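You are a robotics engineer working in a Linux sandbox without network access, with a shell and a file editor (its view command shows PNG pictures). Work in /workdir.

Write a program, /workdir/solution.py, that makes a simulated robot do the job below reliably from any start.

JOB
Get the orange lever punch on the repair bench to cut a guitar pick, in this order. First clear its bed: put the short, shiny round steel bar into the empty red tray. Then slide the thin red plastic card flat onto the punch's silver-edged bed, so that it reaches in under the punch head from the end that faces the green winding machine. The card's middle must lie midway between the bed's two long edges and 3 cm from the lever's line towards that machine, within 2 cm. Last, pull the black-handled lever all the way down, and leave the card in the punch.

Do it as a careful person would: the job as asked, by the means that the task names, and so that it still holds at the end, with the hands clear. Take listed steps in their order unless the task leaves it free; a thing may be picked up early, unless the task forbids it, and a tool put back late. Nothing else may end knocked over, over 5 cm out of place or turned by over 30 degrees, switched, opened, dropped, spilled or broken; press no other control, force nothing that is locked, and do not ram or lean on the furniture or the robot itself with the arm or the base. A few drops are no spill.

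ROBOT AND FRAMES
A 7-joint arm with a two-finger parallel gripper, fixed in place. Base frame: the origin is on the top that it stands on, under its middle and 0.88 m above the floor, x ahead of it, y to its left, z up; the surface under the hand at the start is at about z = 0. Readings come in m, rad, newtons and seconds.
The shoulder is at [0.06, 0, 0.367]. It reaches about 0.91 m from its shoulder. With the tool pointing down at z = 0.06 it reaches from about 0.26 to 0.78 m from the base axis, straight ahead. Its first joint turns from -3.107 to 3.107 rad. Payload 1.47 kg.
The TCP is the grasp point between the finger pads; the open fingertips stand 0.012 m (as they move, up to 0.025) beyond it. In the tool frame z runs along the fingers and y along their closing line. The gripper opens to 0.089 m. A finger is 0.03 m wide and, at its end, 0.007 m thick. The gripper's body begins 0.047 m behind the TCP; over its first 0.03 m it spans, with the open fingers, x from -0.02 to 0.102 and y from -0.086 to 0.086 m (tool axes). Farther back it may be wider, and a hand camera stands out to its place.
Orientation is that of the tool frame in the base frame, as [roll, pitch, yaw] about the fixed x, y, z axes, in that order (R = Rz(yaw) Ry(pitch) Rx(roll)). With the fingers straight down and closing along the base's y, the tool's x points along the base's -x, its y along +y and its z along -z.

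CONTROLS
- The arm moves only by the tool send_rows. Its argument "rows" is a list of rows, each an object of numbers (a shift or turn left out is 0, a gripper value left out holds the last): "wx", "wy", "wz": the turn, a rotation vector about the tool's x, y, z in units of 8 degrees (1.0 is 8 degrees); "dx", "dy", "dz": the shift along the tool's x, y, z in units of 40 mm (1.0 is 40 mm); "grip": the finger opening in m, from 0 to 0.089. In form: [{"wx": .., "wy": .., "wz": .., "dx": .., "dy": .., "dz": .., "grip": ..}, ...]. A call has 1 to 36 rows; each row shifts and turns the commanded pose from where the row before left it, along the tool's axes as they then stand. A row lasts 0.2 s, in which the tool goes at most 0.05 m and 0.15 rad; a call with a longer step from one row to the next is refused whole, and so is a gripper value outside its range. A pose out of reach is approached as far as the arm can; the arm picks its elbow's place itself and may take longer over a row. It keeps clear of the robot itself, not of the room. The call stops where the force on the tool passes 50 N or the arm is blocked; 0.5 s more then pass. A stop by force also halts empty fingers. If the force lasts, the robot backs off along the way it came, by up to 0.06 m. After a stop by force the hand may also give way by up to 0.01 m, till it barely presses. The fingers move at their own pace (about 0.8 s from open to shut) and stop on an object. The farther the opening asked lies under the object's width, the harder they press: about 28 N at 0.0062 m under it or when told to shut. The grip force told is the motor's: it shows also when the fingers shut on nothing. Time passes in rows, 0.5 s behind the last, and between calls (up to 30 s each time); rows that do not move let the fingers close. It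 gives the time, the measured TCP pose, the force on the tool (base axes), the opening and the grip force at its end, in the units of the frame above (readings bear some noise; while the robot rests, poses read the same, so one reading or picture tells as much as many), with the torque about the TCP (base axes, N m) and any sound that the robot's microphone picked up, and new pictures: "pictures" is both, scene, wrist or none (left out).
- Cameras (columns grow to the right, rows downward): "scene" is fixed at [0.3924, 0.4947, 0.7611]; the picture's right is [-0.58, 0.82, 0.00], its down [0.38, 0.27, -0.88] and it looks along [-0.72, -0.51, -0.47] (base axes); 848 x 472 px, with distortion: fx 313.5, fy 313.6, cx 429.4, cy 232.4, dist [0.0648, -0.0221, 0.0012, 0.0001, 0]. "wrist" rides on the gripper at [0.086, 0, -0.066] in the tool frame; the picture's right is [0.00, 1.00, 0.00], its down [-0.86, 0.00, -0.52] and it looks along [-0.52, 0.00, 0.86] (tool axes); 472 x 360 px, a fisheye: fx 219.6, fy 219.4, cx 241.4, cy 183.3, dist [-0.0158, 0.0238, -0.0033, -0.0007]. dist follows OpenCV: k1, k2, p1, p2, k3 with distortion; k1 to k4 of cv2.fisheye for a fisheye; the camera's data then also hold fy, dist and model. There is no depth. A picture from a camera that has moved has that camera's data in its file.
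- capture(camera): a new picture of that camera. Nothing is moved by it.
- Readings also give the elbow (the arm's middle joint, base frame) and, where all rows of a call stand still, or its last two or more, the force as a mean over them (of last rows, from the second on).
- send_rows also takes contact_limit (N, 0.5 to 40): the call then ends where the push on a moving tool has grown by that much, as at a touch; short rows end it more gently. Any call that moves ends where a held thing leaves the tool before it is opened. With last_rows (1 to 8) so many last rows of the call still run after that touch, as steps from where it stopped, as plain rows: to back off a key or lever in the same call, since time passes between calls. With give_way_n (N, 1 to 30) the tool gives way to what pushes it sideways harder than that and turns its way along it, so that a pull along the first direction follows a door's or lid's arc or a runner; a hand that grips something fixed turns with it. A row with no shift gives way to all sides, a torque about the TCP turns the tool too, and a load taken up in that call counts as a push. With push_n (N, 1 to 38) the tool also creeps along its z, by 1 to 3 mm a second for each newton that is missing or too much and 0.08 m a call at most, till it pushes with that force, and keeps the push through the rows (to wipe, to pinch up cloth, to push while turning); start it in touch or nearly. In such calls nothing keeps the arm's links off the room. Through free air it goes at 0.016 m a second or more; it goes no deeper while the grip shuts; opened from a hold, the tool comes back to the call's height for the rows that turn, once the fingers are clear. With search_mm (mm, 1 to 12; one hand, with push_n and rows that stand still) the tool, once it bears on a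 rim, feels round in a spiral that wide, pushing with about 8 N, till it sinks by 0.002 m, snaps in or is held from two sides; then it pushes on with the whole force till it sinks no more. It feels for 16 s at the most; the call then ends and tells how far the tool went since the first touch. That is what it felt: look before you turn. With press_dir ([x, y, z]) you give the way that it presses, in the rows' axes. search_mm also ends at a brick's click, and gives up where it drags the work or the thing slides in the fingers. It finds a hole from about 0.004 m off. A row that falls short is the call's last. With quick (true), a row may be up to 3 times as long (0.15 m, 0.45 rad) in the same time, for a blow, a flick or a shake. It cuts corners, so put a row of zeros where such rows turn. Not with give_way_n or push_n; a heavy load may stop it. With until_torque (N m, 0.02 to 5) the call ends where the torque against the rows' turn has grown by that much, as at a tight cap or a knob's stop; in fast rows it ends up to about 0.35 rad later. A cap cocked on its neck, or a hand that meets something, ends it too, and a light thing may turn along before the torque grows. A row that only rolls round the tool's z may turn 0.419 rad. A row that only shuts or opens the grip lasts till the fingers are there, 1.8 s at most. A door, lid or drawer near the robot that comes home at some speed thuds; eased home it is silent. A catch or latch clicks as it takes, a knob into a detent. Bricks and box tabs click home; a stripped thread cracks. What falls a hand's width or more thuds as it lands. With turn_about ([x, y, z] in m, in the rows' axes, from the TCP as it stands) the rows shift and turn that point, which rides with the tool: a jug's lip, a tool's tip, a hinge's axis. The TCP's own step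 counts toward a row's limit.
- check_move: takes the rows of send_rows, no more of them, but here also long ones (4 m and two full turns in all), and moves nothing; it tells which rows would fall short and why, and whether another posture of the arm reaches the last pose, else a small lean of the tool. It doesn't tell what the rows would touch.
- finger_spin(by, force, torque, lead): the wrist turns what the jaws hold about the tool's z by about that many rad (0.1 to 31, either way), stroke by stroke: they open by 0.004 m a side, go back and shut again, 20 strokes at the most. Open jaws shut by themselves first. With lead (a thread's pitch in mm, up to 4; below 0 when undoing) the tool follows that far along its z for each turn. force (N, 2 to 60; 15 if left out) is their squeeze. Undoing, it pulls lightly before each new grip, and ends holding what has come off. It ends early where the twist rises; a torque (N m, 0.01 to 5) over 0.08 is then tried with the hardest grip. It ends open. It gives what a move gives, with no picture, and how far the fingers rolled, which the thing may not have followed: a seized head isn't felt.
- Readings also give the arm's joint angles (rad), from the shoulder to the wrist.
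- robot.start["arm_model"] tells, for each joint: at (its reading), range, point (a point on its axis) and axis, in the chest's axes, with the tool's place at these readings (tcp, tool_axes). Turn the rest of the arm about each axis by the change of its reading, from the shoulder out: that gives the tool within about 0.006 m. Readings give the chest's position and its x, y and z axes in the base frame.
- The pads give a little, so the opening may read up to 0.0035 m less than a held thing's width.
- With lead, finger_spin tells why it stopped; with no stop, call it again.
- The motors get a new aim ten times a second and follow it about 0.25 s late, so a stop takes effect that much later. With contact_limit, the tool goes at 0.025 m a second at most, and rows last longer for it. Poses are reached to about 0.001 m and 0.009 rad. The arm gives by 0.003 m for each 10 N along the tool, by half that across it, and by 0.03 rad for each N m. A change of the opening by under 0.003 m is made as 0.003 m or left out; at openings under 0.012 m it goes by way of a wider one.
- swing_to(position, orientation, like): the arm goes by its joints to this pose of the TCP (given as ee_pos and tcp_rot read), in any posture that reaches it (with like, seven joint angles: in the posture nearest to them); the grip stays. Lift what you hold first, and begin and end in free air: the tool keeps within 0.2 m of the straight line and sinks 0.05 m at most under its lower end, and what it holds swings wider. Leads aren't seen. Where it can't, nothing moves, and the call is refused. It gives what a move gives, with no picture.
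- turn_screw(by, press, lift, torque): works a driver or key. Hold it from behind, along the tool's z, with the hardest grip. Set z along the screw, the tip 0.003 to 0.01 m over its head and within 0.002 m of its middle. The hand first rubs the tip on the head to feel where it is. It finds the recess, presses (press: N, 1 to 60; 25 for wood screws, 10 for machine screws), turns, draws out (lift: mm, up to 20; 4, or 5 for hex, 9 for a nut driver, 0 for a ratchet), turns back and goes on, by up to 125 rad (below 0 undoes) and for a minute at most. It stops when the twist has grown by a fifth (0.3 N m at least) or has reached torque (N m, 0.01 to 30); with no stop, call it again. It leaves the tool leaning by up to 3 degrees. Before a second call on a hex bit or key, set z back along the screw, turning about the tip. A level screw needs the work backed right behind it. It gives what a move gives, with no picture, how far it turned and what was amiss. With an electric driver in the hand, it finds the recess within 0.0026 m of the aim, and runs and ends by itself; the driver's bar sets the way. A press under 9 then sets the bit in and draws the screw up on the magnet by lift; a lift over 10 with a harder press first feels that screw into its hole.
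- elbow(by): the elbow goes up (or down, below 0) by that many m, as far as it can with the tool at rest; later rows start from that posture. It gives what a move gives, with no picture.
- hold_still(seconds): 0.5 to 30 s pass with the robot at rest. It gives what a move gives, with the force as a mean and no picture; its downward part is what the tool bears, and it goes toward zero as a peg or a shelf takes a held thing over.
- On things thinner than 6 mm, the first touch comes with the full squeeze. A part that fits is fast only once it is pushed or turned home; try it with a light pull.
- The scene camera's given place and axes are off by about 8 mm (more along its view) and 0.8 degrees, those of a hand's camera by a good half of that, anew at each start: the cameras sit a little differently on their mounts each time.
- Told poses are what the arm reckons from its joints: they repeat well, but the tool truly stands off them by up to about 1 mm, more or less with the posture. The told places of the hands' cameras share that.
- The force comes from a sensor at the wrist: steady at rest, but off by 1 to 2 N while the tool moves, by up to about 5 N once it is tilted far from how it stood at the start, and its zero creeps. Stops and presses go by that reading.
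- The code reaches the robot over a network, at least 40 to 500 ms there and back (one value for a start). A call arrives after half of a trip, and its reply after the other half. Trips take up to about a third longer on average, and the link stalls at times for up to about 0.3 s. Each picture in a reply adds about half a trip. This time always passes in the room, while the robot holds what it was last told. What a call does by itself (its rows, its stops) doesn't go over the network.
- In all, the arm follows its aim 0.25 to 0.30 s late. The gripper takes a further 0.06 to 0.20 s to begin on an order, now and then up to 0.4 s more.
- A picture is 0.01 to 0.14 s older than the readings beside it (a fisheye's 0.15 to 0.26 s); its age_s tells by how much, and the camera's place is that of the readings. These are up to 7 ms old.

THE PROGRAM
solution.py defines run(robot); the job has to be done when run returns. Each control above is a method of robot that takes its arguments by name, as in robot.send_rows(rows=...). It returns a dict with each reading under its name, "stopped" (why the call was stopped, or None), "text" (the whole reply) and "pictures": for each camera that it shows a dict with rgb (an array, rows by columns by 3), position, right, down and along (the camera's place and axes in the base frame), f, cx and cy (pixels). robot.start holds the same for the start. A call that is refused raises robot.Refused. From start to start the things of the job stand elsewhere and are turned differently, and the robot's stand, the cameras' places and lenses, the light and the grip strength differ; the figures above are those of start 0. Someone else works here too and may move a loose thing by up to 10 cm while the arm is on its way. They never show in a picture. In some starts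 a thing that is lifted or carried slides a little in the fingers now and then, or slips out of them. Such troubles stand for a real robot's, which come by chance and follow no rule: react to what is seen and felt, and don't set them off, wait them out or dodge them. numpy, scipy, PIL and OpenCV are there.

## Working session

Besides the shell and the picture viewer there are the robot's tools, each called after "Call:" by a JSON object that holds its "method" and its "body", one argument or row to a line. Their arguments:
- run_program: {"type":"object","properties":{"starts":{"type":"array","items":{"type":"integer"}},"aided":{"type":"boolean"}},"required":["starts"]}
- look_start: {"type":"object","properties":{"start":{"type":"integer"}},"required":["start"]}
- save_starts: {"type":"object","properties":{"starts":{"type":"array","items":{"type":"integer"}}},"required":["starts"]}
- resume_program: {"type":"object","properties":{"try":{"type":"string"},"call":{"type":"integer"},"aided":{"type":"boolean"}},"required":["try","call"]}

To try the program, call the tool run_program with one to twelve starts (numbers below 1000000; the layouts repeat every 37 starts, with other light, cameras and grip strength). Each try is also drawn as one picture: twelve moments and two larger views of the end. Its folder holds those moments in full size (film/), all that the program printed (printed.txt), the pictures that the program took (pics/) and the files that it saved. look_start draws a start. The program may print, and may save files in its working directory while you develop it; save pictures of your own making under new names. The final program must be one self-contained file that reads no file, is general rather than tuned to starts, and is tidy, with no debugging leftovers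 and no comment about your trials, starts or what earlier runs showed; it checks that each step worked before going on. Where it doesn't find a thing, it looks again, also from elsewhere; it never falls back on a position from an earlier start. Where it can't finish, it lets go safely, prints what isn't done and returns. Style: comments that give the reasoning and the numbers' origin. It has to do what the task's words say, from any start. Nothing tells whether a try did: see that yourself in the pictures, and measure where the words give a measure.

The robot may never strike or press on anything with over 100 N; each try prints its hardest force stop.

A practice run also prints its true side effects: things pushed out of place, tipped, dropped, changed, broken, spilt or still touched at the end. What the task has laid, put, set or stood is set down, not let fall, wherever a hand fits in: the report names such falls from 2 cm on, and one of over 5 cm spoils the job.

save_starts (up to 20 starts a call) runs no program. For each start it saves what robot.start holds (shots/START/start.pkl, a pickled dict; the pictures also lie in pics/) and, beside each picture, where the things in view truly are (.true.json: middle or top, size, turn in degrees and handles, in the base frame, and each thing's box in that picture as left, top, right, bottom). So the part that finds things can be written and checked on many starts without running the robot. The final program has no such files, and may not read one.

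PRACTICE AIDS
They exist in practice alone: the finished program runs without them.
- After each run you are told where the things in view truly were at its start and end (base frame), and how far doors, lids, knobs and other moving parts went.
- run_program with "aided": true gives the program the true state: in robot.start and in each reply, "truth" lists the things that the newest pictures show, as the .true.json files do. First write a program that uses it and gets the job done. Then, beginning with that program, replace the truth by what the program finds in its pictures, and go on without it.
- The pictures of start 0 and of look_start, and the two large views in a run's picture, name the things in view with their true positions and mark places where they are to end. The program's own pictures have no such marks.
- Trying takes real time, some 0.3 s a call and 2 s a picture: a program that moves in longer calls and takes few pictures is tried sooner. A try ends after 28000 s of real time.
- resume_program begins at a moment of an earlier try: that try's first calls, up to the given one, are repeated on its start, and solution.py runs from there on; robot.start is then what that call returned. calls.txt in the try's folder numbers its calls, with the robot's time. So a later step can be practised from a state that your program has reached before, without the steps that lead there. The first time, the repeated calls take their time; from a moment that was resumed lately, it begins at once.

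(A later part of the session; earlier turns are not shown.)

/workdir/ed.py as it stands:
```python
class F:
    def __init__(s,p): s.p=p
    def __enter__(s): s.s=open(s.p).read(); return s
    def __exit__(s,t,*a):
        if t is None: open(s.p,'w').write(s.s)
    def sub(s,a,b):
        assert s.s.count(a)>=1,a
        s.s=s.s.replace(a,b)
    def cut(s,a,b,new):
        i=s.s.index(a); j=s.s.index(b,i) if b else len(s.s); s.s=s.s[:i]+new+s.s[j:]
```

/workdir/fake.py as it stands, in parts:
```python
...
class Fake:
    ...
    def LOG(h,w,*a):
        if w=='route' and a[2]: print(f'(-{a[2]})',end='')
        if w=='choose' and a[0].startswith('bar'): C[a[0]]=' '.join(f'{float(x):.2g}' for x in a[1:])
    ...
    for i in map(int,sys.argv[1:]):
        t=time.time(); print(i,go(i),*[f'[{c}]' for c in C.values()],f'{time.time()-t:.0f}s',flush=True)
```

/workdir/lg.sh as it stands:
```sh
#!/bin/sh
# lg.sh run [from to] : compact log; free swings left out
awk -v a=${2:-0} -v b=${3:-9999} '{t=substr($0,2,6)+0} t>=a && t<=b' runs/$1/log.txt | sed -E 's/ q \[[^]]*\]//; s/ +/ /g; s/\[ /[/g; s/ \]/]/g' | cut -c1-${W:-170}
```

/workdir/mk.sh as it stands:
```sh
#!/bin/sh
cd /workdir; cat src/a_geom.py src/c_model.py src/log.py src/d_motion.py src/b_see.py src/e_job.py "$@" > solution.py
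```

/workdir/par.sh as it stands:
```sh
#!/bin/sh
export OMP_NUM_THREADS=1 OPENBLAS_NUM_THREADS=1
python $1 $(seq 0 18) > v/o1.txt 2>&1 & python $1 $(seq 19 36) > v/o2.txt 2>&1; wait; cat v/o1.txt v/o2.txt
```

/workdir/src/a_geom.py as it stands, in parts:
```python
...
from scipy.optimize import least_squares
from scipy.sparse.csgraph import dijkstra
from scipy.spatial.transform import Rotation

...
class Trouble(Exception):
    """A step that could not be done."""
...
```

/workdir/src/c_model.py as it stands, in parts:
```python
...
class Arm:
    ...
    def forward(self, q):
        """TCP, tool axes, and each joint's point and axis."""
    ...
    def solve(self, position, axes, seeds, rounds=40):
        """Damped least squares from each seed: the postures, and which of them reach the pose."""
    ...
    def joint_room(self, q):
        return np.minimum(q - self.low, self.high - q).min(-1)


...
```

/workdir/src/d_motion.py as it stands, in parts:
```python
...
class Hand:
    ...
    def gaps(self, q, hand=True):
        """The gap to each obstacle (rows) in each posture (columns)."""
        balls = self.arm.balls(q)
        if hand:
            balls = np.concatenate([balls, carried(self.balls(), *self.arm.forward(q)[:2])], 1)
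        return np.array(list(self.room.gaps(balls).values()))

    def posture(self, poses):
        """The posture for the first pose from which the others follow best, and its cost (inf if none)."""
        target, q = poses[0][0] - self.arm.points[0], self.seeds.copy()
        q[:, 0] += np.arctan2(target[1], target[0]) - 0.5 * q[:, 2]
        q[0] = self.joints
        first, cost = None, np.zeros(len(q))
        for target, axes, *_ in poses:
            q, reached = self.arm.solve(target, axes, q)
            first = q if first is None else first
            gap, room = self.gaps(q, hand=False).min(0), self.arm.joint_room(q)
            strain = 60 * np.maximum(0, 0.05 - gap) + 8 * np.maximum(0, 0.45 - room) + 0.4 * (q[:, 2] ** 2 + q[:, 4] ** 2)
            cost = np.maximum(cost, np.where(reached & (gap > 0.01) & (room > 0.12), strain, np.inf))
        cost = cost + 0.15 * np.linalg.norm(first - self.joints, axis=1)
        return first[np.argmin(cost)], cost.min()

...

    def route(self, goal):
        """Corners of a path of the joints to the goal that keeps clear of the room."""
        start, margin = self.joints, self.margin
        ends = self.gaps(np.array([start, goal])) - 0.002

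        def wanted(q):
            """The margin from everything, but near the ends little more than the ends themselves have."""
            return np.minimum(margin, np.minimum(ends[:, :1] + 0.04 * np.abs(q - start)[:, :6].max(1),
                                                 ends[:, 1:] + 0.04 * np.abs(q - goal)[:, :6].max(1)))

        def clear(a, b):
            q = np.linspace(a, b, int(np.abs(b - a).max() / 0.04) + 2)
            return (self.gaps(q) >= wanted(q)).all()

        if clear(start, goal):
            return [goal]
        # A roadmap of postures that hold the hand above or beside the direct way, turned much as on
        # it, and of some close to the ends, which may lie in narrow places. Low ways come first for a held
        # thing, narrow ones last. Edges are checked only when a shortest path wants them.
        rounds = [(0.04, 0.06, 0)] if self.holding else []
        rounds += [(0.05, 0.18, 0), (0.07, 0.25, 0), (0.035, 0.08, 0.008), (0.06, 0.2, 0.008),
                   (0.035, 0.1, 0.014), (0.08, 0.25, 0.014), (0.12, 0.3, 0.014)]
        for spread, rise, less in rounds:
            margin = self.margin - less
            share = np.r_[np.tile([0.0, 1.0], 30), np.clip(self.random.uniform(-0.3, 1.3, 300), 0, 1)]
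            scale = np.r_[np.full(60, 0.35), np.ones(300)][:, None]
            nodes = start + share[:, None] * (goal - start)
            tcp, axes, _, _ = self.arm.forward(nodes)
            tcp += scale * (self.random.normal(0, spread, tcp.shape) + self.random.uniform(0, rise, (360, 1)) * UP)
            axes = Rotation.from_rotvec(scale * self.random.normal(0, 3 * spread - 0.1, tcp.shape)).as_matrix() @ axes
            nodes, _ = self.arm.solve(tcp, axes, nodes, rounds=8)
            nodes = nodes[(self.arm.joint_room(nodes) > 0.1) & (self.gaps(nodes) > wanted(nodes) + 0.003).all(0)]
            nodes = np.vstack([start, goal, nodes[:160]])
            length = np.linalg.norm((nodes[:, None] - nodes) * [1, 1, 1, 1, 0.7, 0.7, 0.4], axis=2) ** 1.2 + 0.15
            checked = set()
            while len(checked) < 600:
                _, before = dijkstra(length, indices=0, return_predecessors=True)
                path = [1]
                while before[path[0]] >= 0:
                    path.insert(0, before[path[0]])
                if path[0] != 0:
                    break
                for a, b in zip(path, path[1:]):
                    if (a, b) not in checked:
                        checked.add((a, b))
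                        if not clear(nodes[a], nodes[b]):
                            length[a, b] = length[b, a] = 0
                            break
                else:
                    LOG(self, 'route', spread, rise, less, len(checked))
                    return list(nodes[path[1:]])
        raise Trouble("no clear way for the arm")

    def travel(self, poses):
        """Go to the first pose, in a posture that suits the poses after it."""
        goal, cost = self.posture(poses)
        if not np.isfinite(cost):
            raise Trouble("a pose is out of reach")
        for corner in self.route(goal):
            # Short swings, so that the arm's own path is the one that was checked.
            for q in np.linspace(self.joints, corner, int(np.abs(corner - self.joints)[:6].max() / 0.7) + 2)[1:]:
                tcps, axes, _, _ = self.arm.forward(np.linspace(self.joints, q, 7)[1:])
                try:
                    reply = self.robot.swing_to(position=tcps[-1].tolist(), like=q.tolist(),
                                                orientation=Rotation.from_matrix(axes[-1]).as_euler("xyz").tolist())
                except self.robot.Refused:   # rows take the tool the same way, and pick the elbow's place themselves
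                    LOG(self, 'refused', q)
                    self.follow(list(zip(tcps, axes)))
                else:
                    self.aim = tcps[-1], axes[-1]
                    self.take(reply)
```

```bash
cd /workdir && python - <<'E'
from ed import F
with F('src/a_geom.py') as f: f.sub("from scipy.sparse.csgraph import dijkstra\n","")
with F('src/d_motion.py') as f:
    f.sub("0.4 * (q[:, 2] ** 2 + q[:, 4] ** 2)","0.4 * q[:, 2] ** 2 + 0.15 * q[:, 4] ** 2")
    f.cut("    def route(self","    def travel(self",'''    def route(self, goal):
        """Corners of a path of the joints to the goal that keeps clear of the room."""
        start, margin = self.joints, self.margin
        ends = self.gaps(np.array([start, goal])) - 0.002

        def line(a, b, step):
            return np.linspace(a, b, int(np.abs(b - a).max() / step) + 2)

        def advance(a, b):
            """b, or the last posture on the way to it that keeps the margin from everything;
            near the ends little more is asked than they have themselves."""
            q = line(a, b, 0.03)
            wanted = np.minimum(ends[:, :1] + 0.04 * np.abs(q - start)[:, :6].max(1),
                                ends[:, 1:] + 0.04 * np.abs(q - goal)[:, :6].max(1))
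            clear = (self.gaps(q) >= np.minimum(margin, wanted)).all(0)
            return b if clear.all() else q[max(0, np.argmin(clear) - 2)]

        def grow(tree, target):
            """A tree is a list of paths from its root; the nearest is led on towards the target."""
            path = tree[np.argmin(np.linalg.norm(np.array([path[-1] for path in tree]) - target, axis=1))]
            tree.append(path + [advance(path[-1], target)])
            return tree[-1]

        def shortened(path):
            stops, corners = [q for a, b in zip(path, path[1:]) for q in line(a, b, 0.2)[1:]], path[:1]
            while stops:
                far = next((n for n in range(len(stops) - 1, 0, -1) if advance(corners[-1], stops[n]) is stops[n]), 0)
                corners, stops = corners + [stops[far]], stops[far + 1:]
            return corners

        if advance(start, goal) is goal:
            return [goal]
        # Two trees grow from the ends towards postures that hold the hand above or beside the direct
        # way, turned much as on it. Low and near ones come first, and a smaller margin last.
        trees = [[start]], [[goal]]
        for effort in np.linspace(0, 1, 12):
            margin = self.margin - 0.024 * max(0, effort - 0.5)
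            targets = start + np.clip(self.random.uniform(-0.3, 1.3, (120, 1)), 0, 1) * (goal - start)
            tcp, axes, _, _ = self.arm.forward(targets)
            tcp += self.random.normal(0, 0.06 + 0.06 * effort, tcp.shape)
            tcp[:, 2] += self.random.uniform(0, 0.06 + 0.3 * effort, 120) - 0.03
            axes = Rotation.from_rotvec(self.random.normal(0, 0.1 + 0.25 * effort, tcp.shape)).as_matrix() @ axes
            targets, _ = self.arm.solve(tcp, axes, targets, rounds=8)
            for number, target in enumerate(targets[self.arm.joint_room(targets) > 0.1]):
                one = grow(trees[number % 2], target)
                other = grow(trees[1 - number % 2], one[-1])
                if other[-1] is one[-1]:
                    LOG(self, 'route', effort, number)
                    path = one + other[-2::-1] if number % 2 else other + one[-2::-1]   # from the goal back
                    return shortened(shortened(path)[::-1])[1:]
        raise Trouble("no clear way for the arm")

''')
with F('fake.py') as f:
    f.sub("if w=='route' and a[2]: print(f'(-{a[2]})',end='')","if w=='route' and a[0]>0.2: print(f'({a[0]:.1f})',end='')")
    f.sub("*[f'[{c}]' for c in C.values()],","C['bar_rest'],")
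E
./mk.sh; time ./par.sh fake.py
```

```text
0 put6 chk6 high 0.13 1.6 2.9 0 0 0 0 7s
(0.3)1 put7 chk5 high 0.18 2.4 0 0 0 0 1 11s
2 put6 lay6 high 0.12 1.6 3.1 0 0 0 0 8s
(0.3)3 lay5 high 0.16 0.31 0 0 0 0 0 8s
(0.4)(0.3)4  high 0.22 0.17 0 0 0 0 0 7s
5 put6 high 0.15 2.6 4.7 0 -0.018 0 0 7s
(0.4)6  high 0.12 0.83 0 -0.2 0 0 0 8s
7 put5 high 0.13 1.8 2.9 0.2 0 0 0 6s
8  high 0.15 1.2 3.1 -0.4 0 0 0 7s
(0.3)(0.3)9  high 0.21 0.21 3.1 0 0 0 0 9s
10  high 0.11 0.68 3.1 -0.2 0 0 0 7s
(0.3)11 lay5 high 0.11 2 4.5 -0.4 0 0 1 8s
12 put5 high 0.16 1.8 3.1 0 0 0 0 7s
13  high 0.17 0.37 2.4 0 -0.018 0 0 7s
14  high 0.15 2 3.1 -0.4 0 0 1 7s
(0.4)15 put5 lay5 high 0.14 0.89 0 0 0 0.018 0 6s
16  high 0.16 0.74 0 0 0 -0.018 0 5s
17  high 0.14 1.8 0 -0.2 0 0 0 6s
(0.5)18  high 0.26 1.8 0 -0.6 0 0 1 10s
(0.6)19 lay5 high 0.16 0.49 3.1 -0.2 0 0 0 11s
(0.4)20 lay5 high 0.11 1.1 3.1 0 0 0 0 8s
(0.6)(0.3)21  high 0.20 1.2 4.7 -0.2 0 0 0 10s
(0.3)22  high 0.15 1.5 2.9 0 0 0 0 5s
(0.4)23 put8 chk5 high 0.18 2.3 2.9 0 0 0 1 11s
24 put5 high 0.12 1.6 3.1 -0.4 0 0 1 7s
(0.3)25  high 0.24 0.18 0.79 0 0 0 0 7s
26 lay5 high 0.15 1.1 3.1 -0.2 0 0 1 7s
(0.5)27 put5 high 0.25 2.1 3.1 0 0 -0.018 1 11s
28 lay6 high 0.18 1.6 0 -0.6 0 0 1 7s
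29  high 0.12 2.1 0 0 0 0 0 6s
(0.4)30 lay5 high 0.15 1.1 0 0 0 0 0 5s
31 lay5 high 0.12 1.5 3.1 -0.4 0 0 1 7s
32  high 0.18 0.51 3.1 0 0 0 0 7s
(0.3)(0.3)33  high 0.13 1.4 1.3 0 0 0 0 7s
(0.3)34 put5 high 0.09 3.6 6 -0.4 0 0 1 9s
35 put5 chk6 high 0.12 3.4 4.2 0.4 0 0 1 7s
36  high 0.13 0.7 2.4 0.2 0 0 0 7s
real	2m20.003s
user	4m36.092s
sys	0m0.917s
```

Call:
{"method": "run_program", "body": {
  "starts": [4,1,35,21]
}}

```text
start 4: the program ran to its end; ended at 143 s after 78 calls; force stops 0; side effects: none; picture: runs/012_start4/film.png
truly, at the start (base frame, m): steel tone bar middle [0.273, -0.436, 0.05], turned -14.0 degrees; reject tray middle [0.424, -0.078, 0.015], turned 82.0 degrees; celluloid blank middle [0.1, -0.2, 0.022], turned -90.0 degrees; pick punch bed top [0.266, -0.44, 0.04], turned 180.0 degrees; pick punch lever middle [0.24, -0.385, 0.155], turned to -0.0 degrees (shut 0.0, open 27.0); pickup winder crank middle [0.478, -0.43, 0.122], turned to 0.0 degrees (shut 0.0, open 360.0)
truly, at the end (base frame, m): steel tone bar middle [0.426, -0.081, 0.014], turned 82.0 degrees; reject tray middle [0.424, -0.078, 0.015], turned 82.0 degrees; celluloid blank middle [0.265, -0.441, 0.041], turned 2.0 degrees; pick punch bed top [0.266, -0.44, 0.04], turned 180.0 degrees; pick punch lever middle [0.24, -0.385, 0.155], turned to -0.0 degrees (shut 0.0, open 27.0); sponge middle [0.44, -0.22, 0.016]; pickup winder crank middle [0.478, -0.43, 0.122], turned to 0.0 degrees (shut 0.0, open 360.0); guitar polish tin middle [0.1, -0.201, 0.011], turned -90.0 degrees; pickup winder zero button middle [0.55, -0.387, 0.058], slid to -0.0 (shut 0.0, open 0.003); felt dauber middle [0.39, 0.045, 0.029], turned -90.0 degrees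; pickup bobbin middle [0.618, -0.42, 0.1], turned to -0.0 degrees (shut 0.0, open 360.0); oil dish middle [0.5, 0.045, 0.013], turned -90.0 degrees
truly, parts that move: pick punch lever turns from 0 (shut) to 27 (open) degrees: -0 at the start, -0 to 25.6 on the way, -0 at the end; pickup winder crank turns from 0 (shut) to 360 (open) degrees: 0 at the start, 0 to 0 on the way, 0 at the end; pickup bobbin turns from 0 (shut) to 360 (open) degrees: -0 at the start, -0 to -0 on the way, -0 at the end; pickup winder zero button slides from 0 (shut) to 3 (open) mm: -0 at the start, -0 to -0 on the way, -0 at the end; guitar tuner power switch turns from 0 (shut) to 24 (open) degrees: -0 at the start, -0 to -0 on the way, -0 at the end; turntable start button slides from 0 (shut) to 3 (open) mm: -0 at the start, -0 to -0 on the way, -0 at the end
Done.

start 1: the program ran to its end; ended at 160 s after 86 calls; force stops 0; side effects: none; picture: runs/012_start1/film.png
truly, at the start (base frame, m): steel tone bar middle [0.286, -0.461, 0.052], turned 80.0 degrees; reject tray middle [0.214, -0.199, 0.015], turned -180.0 degrees; celluloid blank middle [0.1, -0.2, 0.022], turned -90.0 degrees; pick punch bed top [0.266, -0.44, 0.04], turned -180.0 degrees; pick punch lever middle [0.24, -0.385, 0.155], turned to -0.0 degrees (shut 0.0, open 27.0); pickup winder crank middle [0.478, -0.43, 0.122], turned to 0.0 degrees (shut 0.0, open 360.0)
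truly, at the end (base frame, m): steel tone bar middle [0.212, -0.199, 0.014], turned 170.0 degrees; reject tray middle [0.214, -0.199, 0.015], turned -180.0 degrees; celluloid blank middle [0.283, -0.44, 0.042], turned 0.0 degrees; pick punch bed top [0.266, -0.44, 0.04], turned -180.0 degrees; pick punch lever middle [0.24, -0.385, 0.155], turned to -0.0 degrees (shut 0.0, open 27.0); sponge middle [0.44, -0.22, 0.016]; pickup winder crank middle [0.478, -0.43, 0.122], turned to 0.0 degrees (shut 0.0, open 360.0); guitar polish tin middle [0.1, -0.201, 0.011], turned -90.0 degrees; pickup winder zero button middle [0.55, -0.387, 0.058], slid to -0.0 (shut 0.0, open 0.003); felt dauber middle [0.39, 0.045, 0.029], turned -90.0 degrees; pickup bobbin middle [0.618, -0.42, 0.1], turned to -0.0 degrees (shut 0.0, open 360.0); oil dish middle [0.5, 0.045, 0.013], turned -90.0 degrees
truly, parts that move: pick punch lever turns from 0 (shut) to 27 (open) degrees: -0 at the start, -0 to 25.4 on the way, -0 at the end; pickup winder crank turns from 0 (shut) to 360 (open) degrees: 0 at the start, 0 to 0 on the way, 0 at the end; pickup bobbin turns from 0 (shut) to 360 (open) degrees: -0 at the start, -0 to -0 on the way, -0 at the end; pickup winder zero button slides from 0 (shut) to 3 (open) mm: -0 at the start, -0 to -0 on the way, -0 at the end; turntable start button slides from 0 (shut) to 3 (open) mm: -0 at the start, -0 to -0 on the way, -0 at the end
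Done.

start 35: the program ran to its end; ended at 153 s after 78 calls; force stops 0; side effects: none; picture: runs/012_start35/film.png
truly, at the start (base frame, m): steel tone bar middle [0.187, -0.432, 0.052], turned -177.0 degrees; reject tray middle [0.141, -0.238, 0.015], turned -108.0 degrees; celluloid blank middle [0.0, -0.2, 0.022], turned -90.0 degrees; pick punch bed top [0.166, -0.44, 0.04], turned -180.0 degrees; pick punch lever middle [0.14, -0.385, 0.155], turned to -0.0 degrees (shut 0.0, open 27.0); pickup winder crank middle [0.378, -0.43, 0.122], turned to 0.0 degrees (shut 0.0, open 360.0)
truly, at the end (base frame, m): steel tone bar middle [0.142, -0.238, 0.014], turned 132.0 degrees; reject tray middle [0.141, -0.238, 0.015], turned -108.0 degrees; celluloid blank middle [0.166, -0.44, 0.041], turned 0.0 degrees; pick punch bed top [0.166, -0.44, 0.04], turned -180.0 degrees; pick punch lever middle [0.14, -0.385, 0.155], turned to -0.0 degrees (shut 0.0, open 27.0); sponge middle [0.34, -0.22, 0.016]; pickup winder crank middle [0.378, -0.43, 0.122], turned to 0.0 degrees (shut 0.0, open 360.0); guitar polish tin middle [0.0, -0.201, 0.011], turned -90.0 degrees; pickup winder zero button middle [0.45, -0.387, 0.058], slid to -0.0 (shut 0.0, open 0.003); felt dauber middle [0.29, 0.045, 0.029], turned -90.0 degrees; pickup bobbin middle [0.518, -0.42, 0.1], turned to -0.0 degrees (shut 0.0, open 360.0); oil dish middle [0.4, 0.045, 0.013], turned -90.0 degrees
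truly, parts that move: pick punch lever turns from 0 (shut) to 27 (open) degrees: -0 at the start, -0 to 25.6 on the way, -0 at the end; pickup winder crank turns from 0 (shut) to 360 (open) degrees: 0 at the start, 0 to 0 on the way, 0 at the end; pickup bobbin turns from 0 (shut) to 360 (open) degrees: -0 at the start, -0 to -0 on the way, -0 at the end; pickup winder zero button slides from 0 (shut) to 3 (open) mm: -0 at the start, -0 to -0 on the way, -0 at the end; guitar tuner power switch turns from 0 (shut) to 24 (open) degrees: -0 at the start, -0 to -0 on the way, -0 at the end; turntable start button slides from 0 (shut) to 3 (open) mm: -0 at the start, -0 to -0 on the way, -0 at the end
Done.

start 21: the program ran to its end; ended at 139 s after 77 calls; force stops 0; side effects: none; picture: runs/012_start21/film.png
truly, at the start (base frame, m): steel tone bar middle [0.223, -0.46, 0.052], turned 126.0 degrees; reject tray middle [0.204, -0.167, 0.015], turned -93.0 degrees; celluloid blank middle [0.05, -0.2, 0.022], turned -90.0 degrees; pick punch bed top [0.216, -0.44, 0.04], turned -180.0 degrees; pick punch lever middle [0.19, -0.385, 0.155], turned to -0.0 degrees (shut 0.0, open 27.0); pickup winder crank middle [0.428, -0.43, 0.122], turned to 0.0 degrees (shut 0.0, open 360.0)
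truly, at the end (base frame, m): steel tone bar middle [0.199, -0.164, 0.014], turned 177.0 degrees; reject tray middle [0.204, -0.167, 0.015], turned -93.0 degrees; celluloid blank middle [0.218, -0.439, 0.041], turned 0.0 degrees; pick punch bed top [0.216, -0.44, 0.04], turned -180.0 degrees; pick punch lever middle [0.19, -0.385, 0.155], turned to -0.0 degrees (shut 0.0, open 27.0); sponge middle [0.39, -0.22, 0.016]; guitar polish tin middle [0.05, -0.201, 0.011], turned -90.0 degrees; pickup winder zero button middle [0.5, -0.387, 0.058], slid to -0.0 (shut 0.0, open 0.003); felt dauber middle [0.34, 0.045, 0.029], turned -90.0 degrees; pickup bobbin middle [0.568, -0.42, 0.1], turned to -0.0 degrees (shut 0.0, open 360.0); oil dish middle [0.45, 0.045, 0.013], turned -90.0 degrees
truly, parts that move: pick punch lever turns from 0 (shut) to 27 (open) degrees: -0 at the start, -0 to 25.6 on the way, -0 at the end; pickup winder crank turns from 0 (shut) to 360 (open) degrees: 0 at the start, 0 to 0 on the way, 0 at the end; pickup bobbin turns from 0 (shut) to 360 (open) degrees: -0 at the start, -0 to -0 on the way, -0 at the end; pickup winder zero button slides from 0 (shut) to 3 (open) mm: -0 at the start, -0 to -0 on the way, -0 at the end; turntable start button slides from 0 (shut) to 3 (open) mm: -0 at the start, -0 to -0 on the way, -0 at the end
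Done.
```

```bash
cd /workdir && for r in 4 1 35 21; do echo "== $r"; ./lg.sh 012_start$r | grep -E "depth|miss|TROUBLE|unmoved|refused|punch |heard|STOP" | sed -E 's/z\[.*gap/gap/' | cut -c1-130; ./lg.sh 012_start$r | grep lever | tail -4 | tr '\n' ' '; echo; done; ./lg.sh 012_start1 100 130 | cut -c1-130
```

```text
== 4
[24.1] punch [0.2416 -0.4404 0.] -0.1711 0.7819 0.5668 [0.0024 0.0018 -0.0023 0.0015 -0.0037 -0.0027]
[46.9] unmoved 84.0 1.0
[49.9] move [0.1853 0.383 0.0419] gap 0.0221 STOP stopped in row 9: the force on the tool changed by as much as was 
[74.6] move [-0.1409 0.246 0.0523] gap 0.0221 STOP stopped in row 5: the force on the tool changed by as much as wa
[103.0] move [0.0756 -0.0005 0.1175] gap 0.0012 STOP stopped in row 3: the force on the tool changed by as much as 
[103.0] depth 0.0091
[115.4] miss [0.0002 -0.0014 -0.] 0.0318
[131.3] lever 26.8854 25.4489 16.706 [132.2] lever 27.3438 25.8779 16.8277 [133.2] lever 27.8021 26.1384 19.7932 [134.2] lever 28.2605 26.1364 23.5989 
== 1
[24.6] punch [0.2401 -0.4396 0.] 359.7064 0.9649 0.5052 [0.0006 -0.0061 0.0051 -0.0001 -0.0005 0.0028]
[57.5] unmoved 88.0 1.0
[61.0] move [-0.0286 0.242 0.0288] gap 0.0736 STOP stopped in row 10: the force on the tool changed by as much as was 
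[88.7] move [-0.141 0.245 0.0526] gap 0.022 STOP stopped in row 5: the force on the tool changed by as much as was aske
[116.6] move [0.0762 -0.0003 0.1079] gap 0.0012 STOP stopped in row 7: the force on the tool changed by as much as w
[116.6] depth 0.0217
[130.4] miss [0.017 -0.0013 -0.] -0.0124
[147.8] lever 27.3438 25.1388 25.8184 [148.8] lever 27.8021 25.5192 26.2013 [149.9] lever 28.2605 25.7798 30.1743 [150.9] lever 28.7189 25.8027 36.9559 
== 35
[24.7] punch [0.1385 -0.4408 0.] 0.089 1.0998 0.5773 [-0.0018 -0.0008 0.0082 0.0026 0.0046 0.0088]
[54.5] unmoved 106.0 1.0
[58.0] move [0.0085 0.2101 0.0351] gap 0.0221 STOP stopped in row 11: the force on the tool changed by as much as wa
[79.4] move [-0.1396 0.2457 0.0522] gap 0.0216 STOP stopped in row 5: the force on the tool changed by as much as wa
[108.6] move [0.0759 -0. 0.1111] gap 0.0013 STOP stopped in row 5: the force on the tool changed by as much as was 
[108.6] depth 0.0175
[122.0] miss [-0.0001 -0.0006 0.] -0.0067
[140.2] lever 27.3438 25.8344 19.1369 [141.2] lever 27.8021 26.1659 21.153 [142.4] lever 28.2605 26.1649 25.7895 [143.4] lever 28.7189 26.1866 33.0475 
== 21
[22.5] punch [0.1901 -0.4387 0.] 360.2852 0.6757 0.4818 [0.0031 0.0002 -0.0075 0.0038 0.0038 0.0057]
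[54.5] unmoved 122.0 1.0
[57.7] move [0.0393 0.2716 0.0378] gap 0.0221 STOP stopped in row 10: the force on the tool changed by as much as w
[76.1] move [-0.1391 0.2456 0.0522] gap 0.0216 STOP stopped in row 5: the force on the tool changed by as much as w
[101.3] move [7.510e-02 -1.000e-04 1.091e-01] gap 0.0012 STOP stopped in row 6: the force on the tool changed by 
[101.3] depth 0.0201
[113.3] miss [0.0014 0.0011 -0.] -0.0052
[128.2] lever 26.8854 25.617 14.9114 [129.1] lever 27.3438 26.0434 15.5634 [130.0] lever 27.8021 26.1612 18.6317 [130.9] lever 28.2605 26.1839 25.7604 
[101.2] move [-0.143 0.18 0.0489] z[0. 0.95 -0.32] err [-0.1 0.3 0.4] F [0.4 -0.3 2.7] gap 0.0012 
[102.3] move [-0.143 0.18 0.0489] z[0. 0.95 -0.32] err [-0.1 0.3 0.4] F [0.4 -0.2 2.6] gap 0.0012 
[105.7] move [-0.1429 0.1813 0.1361] z[0.01 0.74 -0.67] err [-0. 0.6 -0.1] F [0.7 -0.2 -0.3] gap 0.0012 
[105.7] route 0.2727 34.0
[108.3] move [-0.089 0.1058 0.2159] z[-0.32 0.54 -0.78] err [-0.5 -0.1 0.3] F [0.8 -0.3 0.1] gap 0.0012 
[109.9] move [0.058 0.0697 0.3136] z[-0.67 0.19 -0.71] err [-0. 0.1 -0.2] F [-0. 0.1 0.1] gap 0.0012 
[111.2] move [0.1231 0.0663 0.2778] z[-0.63 0.09 -0.77] err [0.5 0.3 -0.2] F [0.6 0.1 -0.4] gap 0.0012 
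[112.7] move [0.0951 0.0002 0.1484] z[-0.64 0. -0.77] err [-0.5 0.2 -0.2] F [0.1 -0.4 -0.2] gap 0.0012 
[114.5] move [0.0751 0.0004 0.1188] z[-0.64 0. -0.77] err [-0.5 0.4 0.2] F [0. -0.4 0.] gap 0.0012 
[116.6] move [0.0762 -0.0003 0.1079] z[-0.64 0. -0.77] err [0.6 -0.3 19.3] F [0. -0.1 0.1] gap 0.0012 STOP stopped in row 7: the f
[116.6] depth 0.0217
[118.4] move [0.0477 0.0007 0.1077] z[-0.65 -0. -0.76] err [-0.3 0.7 -0.1] F [0.3 -0.3 -0.1] gap 0.0012 
[119.8] move [0.0478 0.0007 0.1076] z[-0.65 -0. -0.76] err [-0.2 0.7 -0.2] F [0.4 -0.3 -0.2] gap 0.014 
[124.0] move [0.0904 0.0005 0.0737] z[-0.47 -0. -0.88] err [-0.2 0.5 -0.6] F [0. -0.4 -0.3] gap 0.014 
[125.4] move [0.0938 0.0007 0.1358] z[-0.43 -0. -0.9] err [-0.4 0.7 0.2] F [0.4 0. -0.3] gap 0.014 
[128.6] move [0.0904 0.0202 0.1998] z[-0. -0. -1.] err [0.4 0.2 -0.2] F [0.5 -0.6 -0.3] gap 0.014 
```

View /workdir/runs/012_start1/film.png

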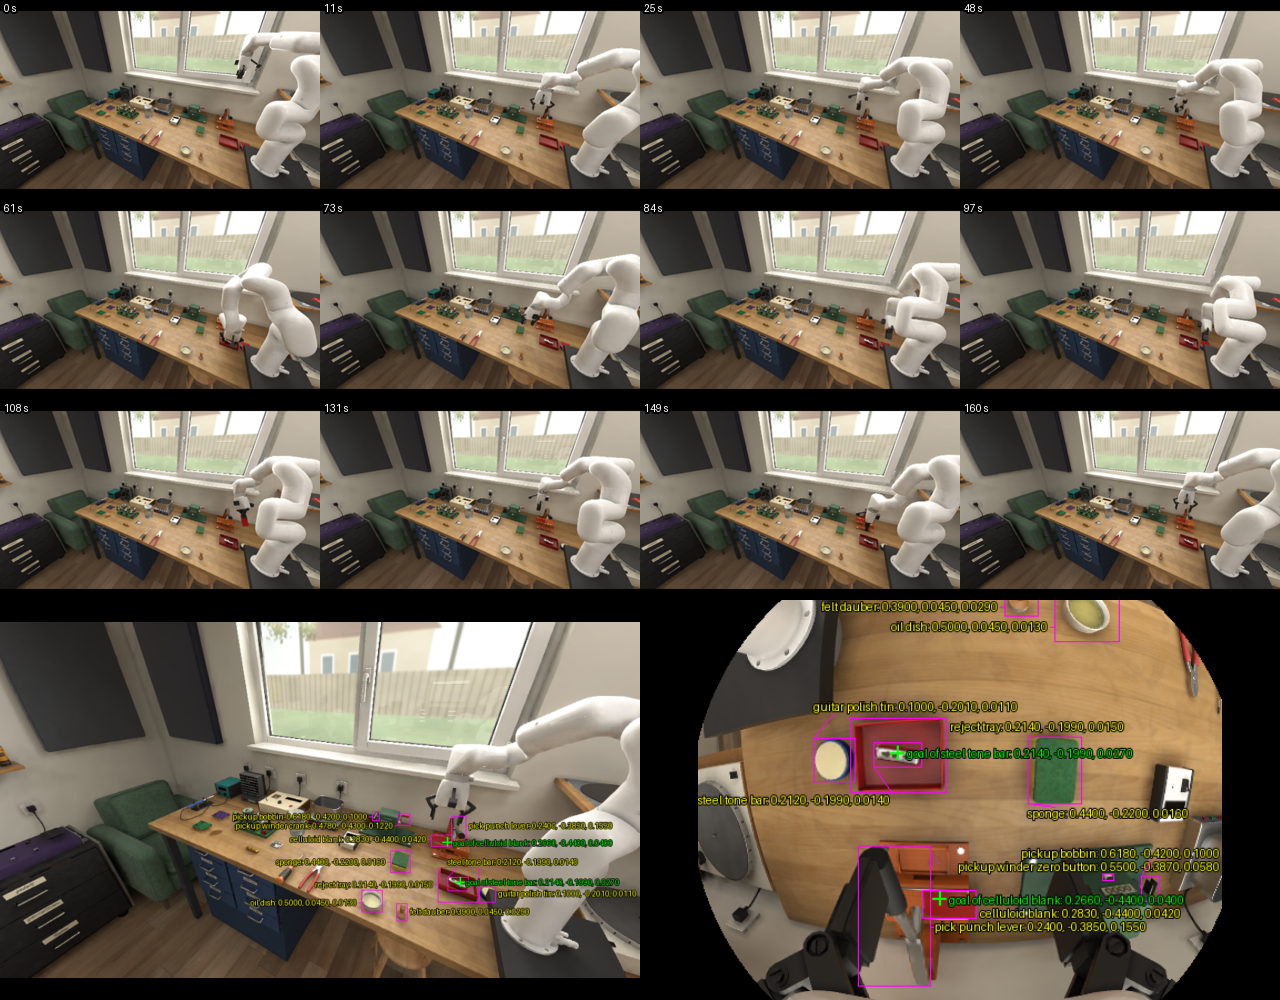

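```bash
cd /workdir && cat mk.sh && wc -l src/*.py && cat src/a_geom.py src/c_model.py src/log.py
```

```text
#!/bin/sh
cd /workdir; cat src/a_geom.py src/c_model.py src/log.py src/d_motion.py src/b_see.py src/e_job.py "$@" > solution.py
   63 src/a_geom.py
  204 src/b_see.py
  183 src/c_model.py
  199 src/d_motion.py
  416 src/e_job.py
   18 src/log.py
   23 src/t0.py
   67 src/t1.py
   97 src/t2.py
   15 src/t3.py
 1285 total
from collections import namedtuple
from itertools import product

import cv2
import numpy as np
from scipy.optimize import least_squares
from scipy.spatial.transform import Rotation

UP = np.array([0.0, 0.0, 1.0])


class Trouble(Exception):
    """A step that could not be done."""


def fail(reason):
    raise Trouble(reason)


# ---------------------------------------------------------------- geometry

def unit(v):
    v = np.asarray(v, float)
    return v / np.linalg.norm(v, axis=-1, keepdims=True)


def turn(axis, angle):
    return Rotation.from_rotvec(unit(axis) * angle).as_matrix()


def heading(angle):
    return np.array([np.cos(angle), np.sin(angle), 0.0])


def wrap(angle, period=2 * np.pi):
    return (angle + period / 2) % period - period / 2


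def tool_axes(z, y):
    """Tool orientation with the fingers along z, closing as nearly as can be along y."""
    z = unit(z)
    y = unit(y - z * np.dot(y, z))
    return np.column_stack([np.cross(y, z), y, z])


class Place:
    """Where a thing lies: the point under its middle, and its turn about the vertical."""

    def __init__(self, x, y, yaw, floor=0.0):
        self.origin = np.array([x, y, floor])
        self.yaw = yaw
        self.axes = turn(UP, yaw)

    def to_base(self, local):
        return self.origin + np.asarray(local, float) @ self.axes.T

    def to_local(self, point):
        return (np.asarray(point, float) - self.origin) @ self.axes

    def near(self, other, shift, angle):
        """Whether two oblong things lie alike."""
        return np.linalg.norm(self.origin - other.origin) < shift and abs(wrap(self.yaw - other.yaw, np.pi)) < angle


# ---------------------------------------------------------------- the robot's shape and the room's

def finger_reach(gap):
    """How far the fingertips stand beyond the TCP. Each finger rides on a 55 mm link,
    which gives the 12 mm (open) to 25 mm of the gripper's data."""
    return np.sqrt(0.055 ** 2 - (gap / 2 - 0.009) ** 2) - 0.030


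def hand_balls(gap):
    """The hand as balls (x, y, z, radius) in the tool frame, sized from its pictures."""
    tip, balls = finger_reach(gap), []
    for side in (-1, 1):
        for out, back, r in ((0.0035, 0.004, 0.004), (0.0035, 0.012, 0.004), (0.006, 0.023, 0.006),
                             (0.008, 0.035, 0.008), (0.014, 0.047, 0.012), (0.031, 0.063, 0.013)):
            balls += [(x * min(0.011, 0.019 - r), side * (gap / 2 + out), tip - back, r) for x in (-1, 0, 1)]
        balls.append((0, side * (gap / 4 + 0.031), tip / 2 - 0.076, 0.013))
        for x in (-0.010, 0.010):
            balls += [(x, side * y, -0.056, 0.012) for y in (0.010, 0.026, 0.041)]
        balls += [(0, side * 0.029, -0.075, 0.027), (0, side * 0.021, -0.100, 0.034),
                  (0, side * 0.012, -0.130, 0.040)]
        balls += [(0.088, side * 0.008, -0.078, 0.022), (-0.045, side * 0.010, -0.108, 0.024)]
    balls += [(0.060, 0, -0.100, 0.016), (0, 0, -0.170, 0.058), (0, 0, -0.210, 0.048), (0, 0, -0.245, 0.050)]
    return np.array(balls)


def carried(balls, tcp, axes):
    """Balls of the tool frame in the base frame, for one pose or many."""
    centres = np.asarray(tcp)[..., None, :] + balls[:, :3] @ np.swapaxes(axes, -1, -2)
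    return np.concatenate([centres, np.broadcast_to(balls[:, 3:], centres[..., :1].shape)], -1)


class Arm:
    """Kinematics from robot.start["arm_model"]; all methods take many postures at once."""

    def __init__(self, start):
        model, chest = start["arm_model"], np.array(start["chest axes"]).T
        self.rest = np.array(model["at"])
        self.low, self.high = np.array(model["range"]).T
        self.points = start["chest position"] + np.array(model["point"]) @ chest.T
        self.axes = unit(np.array(model["axis"]) @ chest.T)
        self.tcp = start["chest position"] + chest @ model["tcp"]
        self.tool = Rotation.from_matrix(chest @ np.array(model["tool_axes"]).T).as_matrix()

    def forward(self, q):
        """TCP, tool axes, and each joint's point and axis."""
        q = np.atleast_2d(q)
        rot, shift, points, axes = np.tile(np.eye(3), (len(q), 1, 1)), np.zeros((len(q), 3)), [], []
        for point, axis, angle in zip(self.points, self.axes, (q - self.rest).T):
            points.append(rot @ point + shift)
            axes.append(rot @ axis)
            rot = rot @ Rotation.from_rotvec(angle[:, None] * axis).as_matrix()
            shift = points[-1] - rot @ point
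        return rot @ self.tcp + shift, rot @ self.tool, np.stack(points, 1), np.stack(axes, 1)

    def solve(self, position, axes, seeds, rounds=40):
        """Damped least squares from each seed: the postures, and which of them reach the pose."""
        q = np.array(np.atleast_2d(seeds), float)
        for _ in range(rounds):
            tcp, tool, points, joint_axes = self.forward(q)
            miss = np.hstack([position - tcp,
                              0.3 * Rotation.from_matrix(axes @ tool.transpose(0, 2, 1)).as_rotvec()])
            reached = np.linalg.norm(miss, axis=1) < 5e-4
            if reached.all():
                break
            jac = np.concatenate([np.cross(joint_axes, tcp[:, None] - points), 0.3 * joint_axes], 2)
            gram = jac.transpose(0, 2, 1) @ jac + 1e-4 * np.eye(6)
            step = (jac @ np.linalg.solve(gram, miss[..., None]))[..., 0]
            step /= np.maximum(1, np.abs(step).max(1, keepdims=True) / 0.4)
            q = np.clip(q + step, self.low, self.high)
        return q, reached

    def balls(self, q):
        """The links from the upper arm to the wrist as balls (x, y, z, radius)."""
        _, _, points, axes = self.forward(q)
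        shoulder, elbow, wrist = points[:, 1], points[:, 3], points[:, 5]
        balls = [((shoulder + elbow) / 2, 0.09)]
        for side in (-1, 1):
            balls += [(elbow + side * 0.05 * axes[:, 3], 0.07),
                      (wrist - 0.27 * axes[:, 4] + side * 0.03 * axes[:, 3], 0.06),
                      (wrist - 0.07 * axes[:, 4] + side * 0.035 * axes[:, 5], 0.05),
                      (wrist + side * 0.04 * axes[:, 5], 0.05)]
        balls += [(wrist - back * axes[:, 4], 0.055) for back in (0.13, 0.2)]
        return np.stack([np.c_[centre, np.full(len(centre), radius)] for centre, radius in balls], 1)

    def joint_room(self, q):
        return np.minimum(q - self.low, self.high - q).min(-1)


# The punch is bolted to the bench, so it and the furniture are given in the punch's own frame:
# origin on the bench under the bed's middle, x along the bed towards the winder, y towards the
# handle. Boxes are (x0, x1, y0, y1, z0, z1), measured in rectified pictures.
BENCH = (-0.33, 1.50, -0.16, 0.56, -0.04, 0.0)
FOOT = (-0.075, 0.075, -0.14, 0.10, 0.0, 0.010)
BLOCK = (-0.075, 0.075, -0.05, 0.04, 0.0, 0.040)
RIM = (-0.074, 0.074, -0.032, 0.032, 0.043, 0.043)   # the middle of the silver edge's top
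WINDER = (0.165, 0.43, -0.06, 0.08, 0.0, 0.016)
FURNITURE = {
    "bench": BENCH, "foot": FOOT, "bed": BLOCK, "winder foot": WINDER,
    "column": (-0.02, 0.02, -0.13, -0.05, 0.0, 0.125),
    "winder": (0.26, 0.39, -0.04, 0.06, 0.0, 0.135),
    "crank": (0.205, 0.26, -0.005, 0.025, 0.075, 0.152),
    "wall": (-1.50, 1.50, -0.50, -0.16, -0.10, 1.50),
    "window sill": (-0.20, 1.20, -0.30, -0.10, 0.31, 0.355),
    "record shelf": (-1.20, -0.30, -0.16, 0.16, 0.36, 0.40),
    "turntable": (-0.80, -0.33, -0.16, 0.30, -0.10, 0.03),
    "sponge": (0.16, 0.24, 0.165, 0.275, 0.0, 0.033),
    "dauber and dish": (0.13, 0.30, 0.46, 0.53, 0.0, 0.06),
    "odds and ends": BENCH[:5] + (0.030,),   # small things lie about: long moves pass over them all
}
# The raised lever as rods (y0, z0, y1, z1, radius) in the plane x = 0.
LEVER = {
    "lever arm": (-0.11, 0.13, 0.01, 0.13, 0.0125),
    "punch head": (0.008, 0.125, 0.026, 0.091, 0.012),
    "lever rod": (0.01, 0.13, 0.105, 0.172, 0.008),
    "handle": (0.105, 0.172, 0.182, 0.207, 0.015),
}
PIVOT = np.array([0.0, -0.09, 0.13])
STROKE = np.radians(27)
STAND = (-0.14, 0.145, -0.135, 0.20, 0.0, 0.10)   # the plate that carries the arm, in the base frame
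# The loose things about their own middles, lying on z = 0.
BAR = (-0.035, 0.035, -0.011, 0.011, 0.0, 0.020)
TRAY = (-0.065, 0.065, -0.05, 0.05, 0.0, 0.030)
CARD = (-0.043, 0.043, -0.0275, 0.0275, 0.0, 0.001)
TIN = (-0.033, 0.033, -0.033, 0.033, 0.0, 0.021)
TRAY_WALL = 0.004   # its floor is as thick


def box_distance(points, box):
    beyond = [np.abs(points[..., axis] - (low + high) / 2) - (high - low) / 2
              for axis, (low, high) in enumerate(zip(box[::2], box[1::2]))]
    return np.sqrt(sum(np.maximum(part, 0) ** 2 for part in beyond)) + np.minimum(np.maximum.reduce(beyond), 0)


def rod_distance(points, a, b):
    along = np.clip((points - a) @ (b - a) / np.dot(b - a, b - a), 0, 1)
    return np.linalg.norm(points - a - along[..., None] * (b - a), axis=-1)


def inset(points, box):
    """How far inside the box's outline the points lie, seen from above."""
    return -box_distance(np.asarray(points), box[:4])


def corners(box):
    return np.array([(x, y, box[4]) for x in box[:2] for y in box[2:4]])


class Room:
    """What stands around the punch, and how far balls (x, y, z, radius) are from it."""

    def __init__(self, punch):
        self.punch, self.tray, self.tin = punch, None, None

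    def gaps(self, balls):
        """For each obstacle, the least gap to any of the balls."""
        centres = balls[..., :3]
        local = self.punch.to_local(centres)
        gaps = {name: box_distance(local, box) for name, box in FURNITURE.items()}
        for name, (y0, z0, y1, z1, radius) in LEVER.items():
            gaps[name] = rod_distance(local, np.array([0, y0, z0]), np.array([0, y1, z1])) - radius
        gaps["stand"] = box_distance(centres, STAND)
        if self.tin:
            gaps["tin"] = box_distance(self.tin.to_local(centres), TIN)
        if self.tray:
            inside = self.tray.to_local(centres)
            gaps["tray"] = np.hypot(np.maximum(np.abs(inset(inside, TRAY) - TRAY_WALL / 2) - TRAY_WALL / 2, 0),
                                    np.maximum(inside[..., 2] - TRAY[5], 0))
        return {name: (gap - balls[..., 3]).min(-1) for name, gap in gaps.items()}

    def floor(self, point):
        """The height of what a thing at this point lies on."""
        if self.tray and inset(self.tray.to_local(point), TRAY) > 0:
            return TRAY_WALL
        local = self.punch.to_local(point)
        return next((box[5] for box in (BLOCK, FOOT, WINDER) if inset(local, box) > 0), 0.0)

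    def lever_balls(self):
        balls = []
        for y0, z0, y1, z1, radius in LEVER.values():
            line = np.linspace([0, y0, z0], [0, y1, z1], int(np.hypot(y1 - y0, z1 - z0) / radius) + 2)
            balls += [(*point, radius) for point in self.punch.to_base(line)]
        return np.array(balls)


import sys, time
_LOGF = open('log.txt', 'w')
def LOG(hand, what, *a):
    n = hand.now; P = hand.room.punch if hand.room else Place(0, 0, 0)
    s = f"[{n['clock']:6.1f}] {what:6s}"
    if what == 'move':
        s += f" {np.round(P.to_local(hand.tcp), 4)} z{np.round(hand.axes[:, 2] @ P.axes, 2)} err {np.round((hand.tcp - hand.aim[0]) @ P.axes * 1000, 1)}"
        s += f" F {np.round(hand.force @ P.axes, 1)} gap {n['finger_gap']} q {np.round(hand.joints, 2)}"
        if n['stopped']: s += f" STOP {n['stopped'][:80]}"
        extra = [l for l in n['text'].split('\n') if l != n['stopped'] and l.split(':')[0] not in ('clock','ee_pos','tcp_rot','ft_force','ft_torque','finger_gap','grasp_force','joint angles','elbow','chest position','chest axes','mean force',"joints allow a turn about the tool's z of")]
        s += ' ' + ' '.join(extra)[:150]
    elif what == 'see':
        s += f" {a[1][1]} at {np.round(P.to_local(a[0].origin), 4)} yaw {np.degrees(wrap(a[0].yaw - P.yaw, np.pi)):.1f} score {a[2]:.2f} share {a[3]:.2f}"
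    else:
        s += ' ' + ' '.join(str(np.round(np.asarray(x, float), 4)) if not isinstance(x, str) else x for x in a)
    _LOGF.write(s + '\n'); _LOGF.flush()
```

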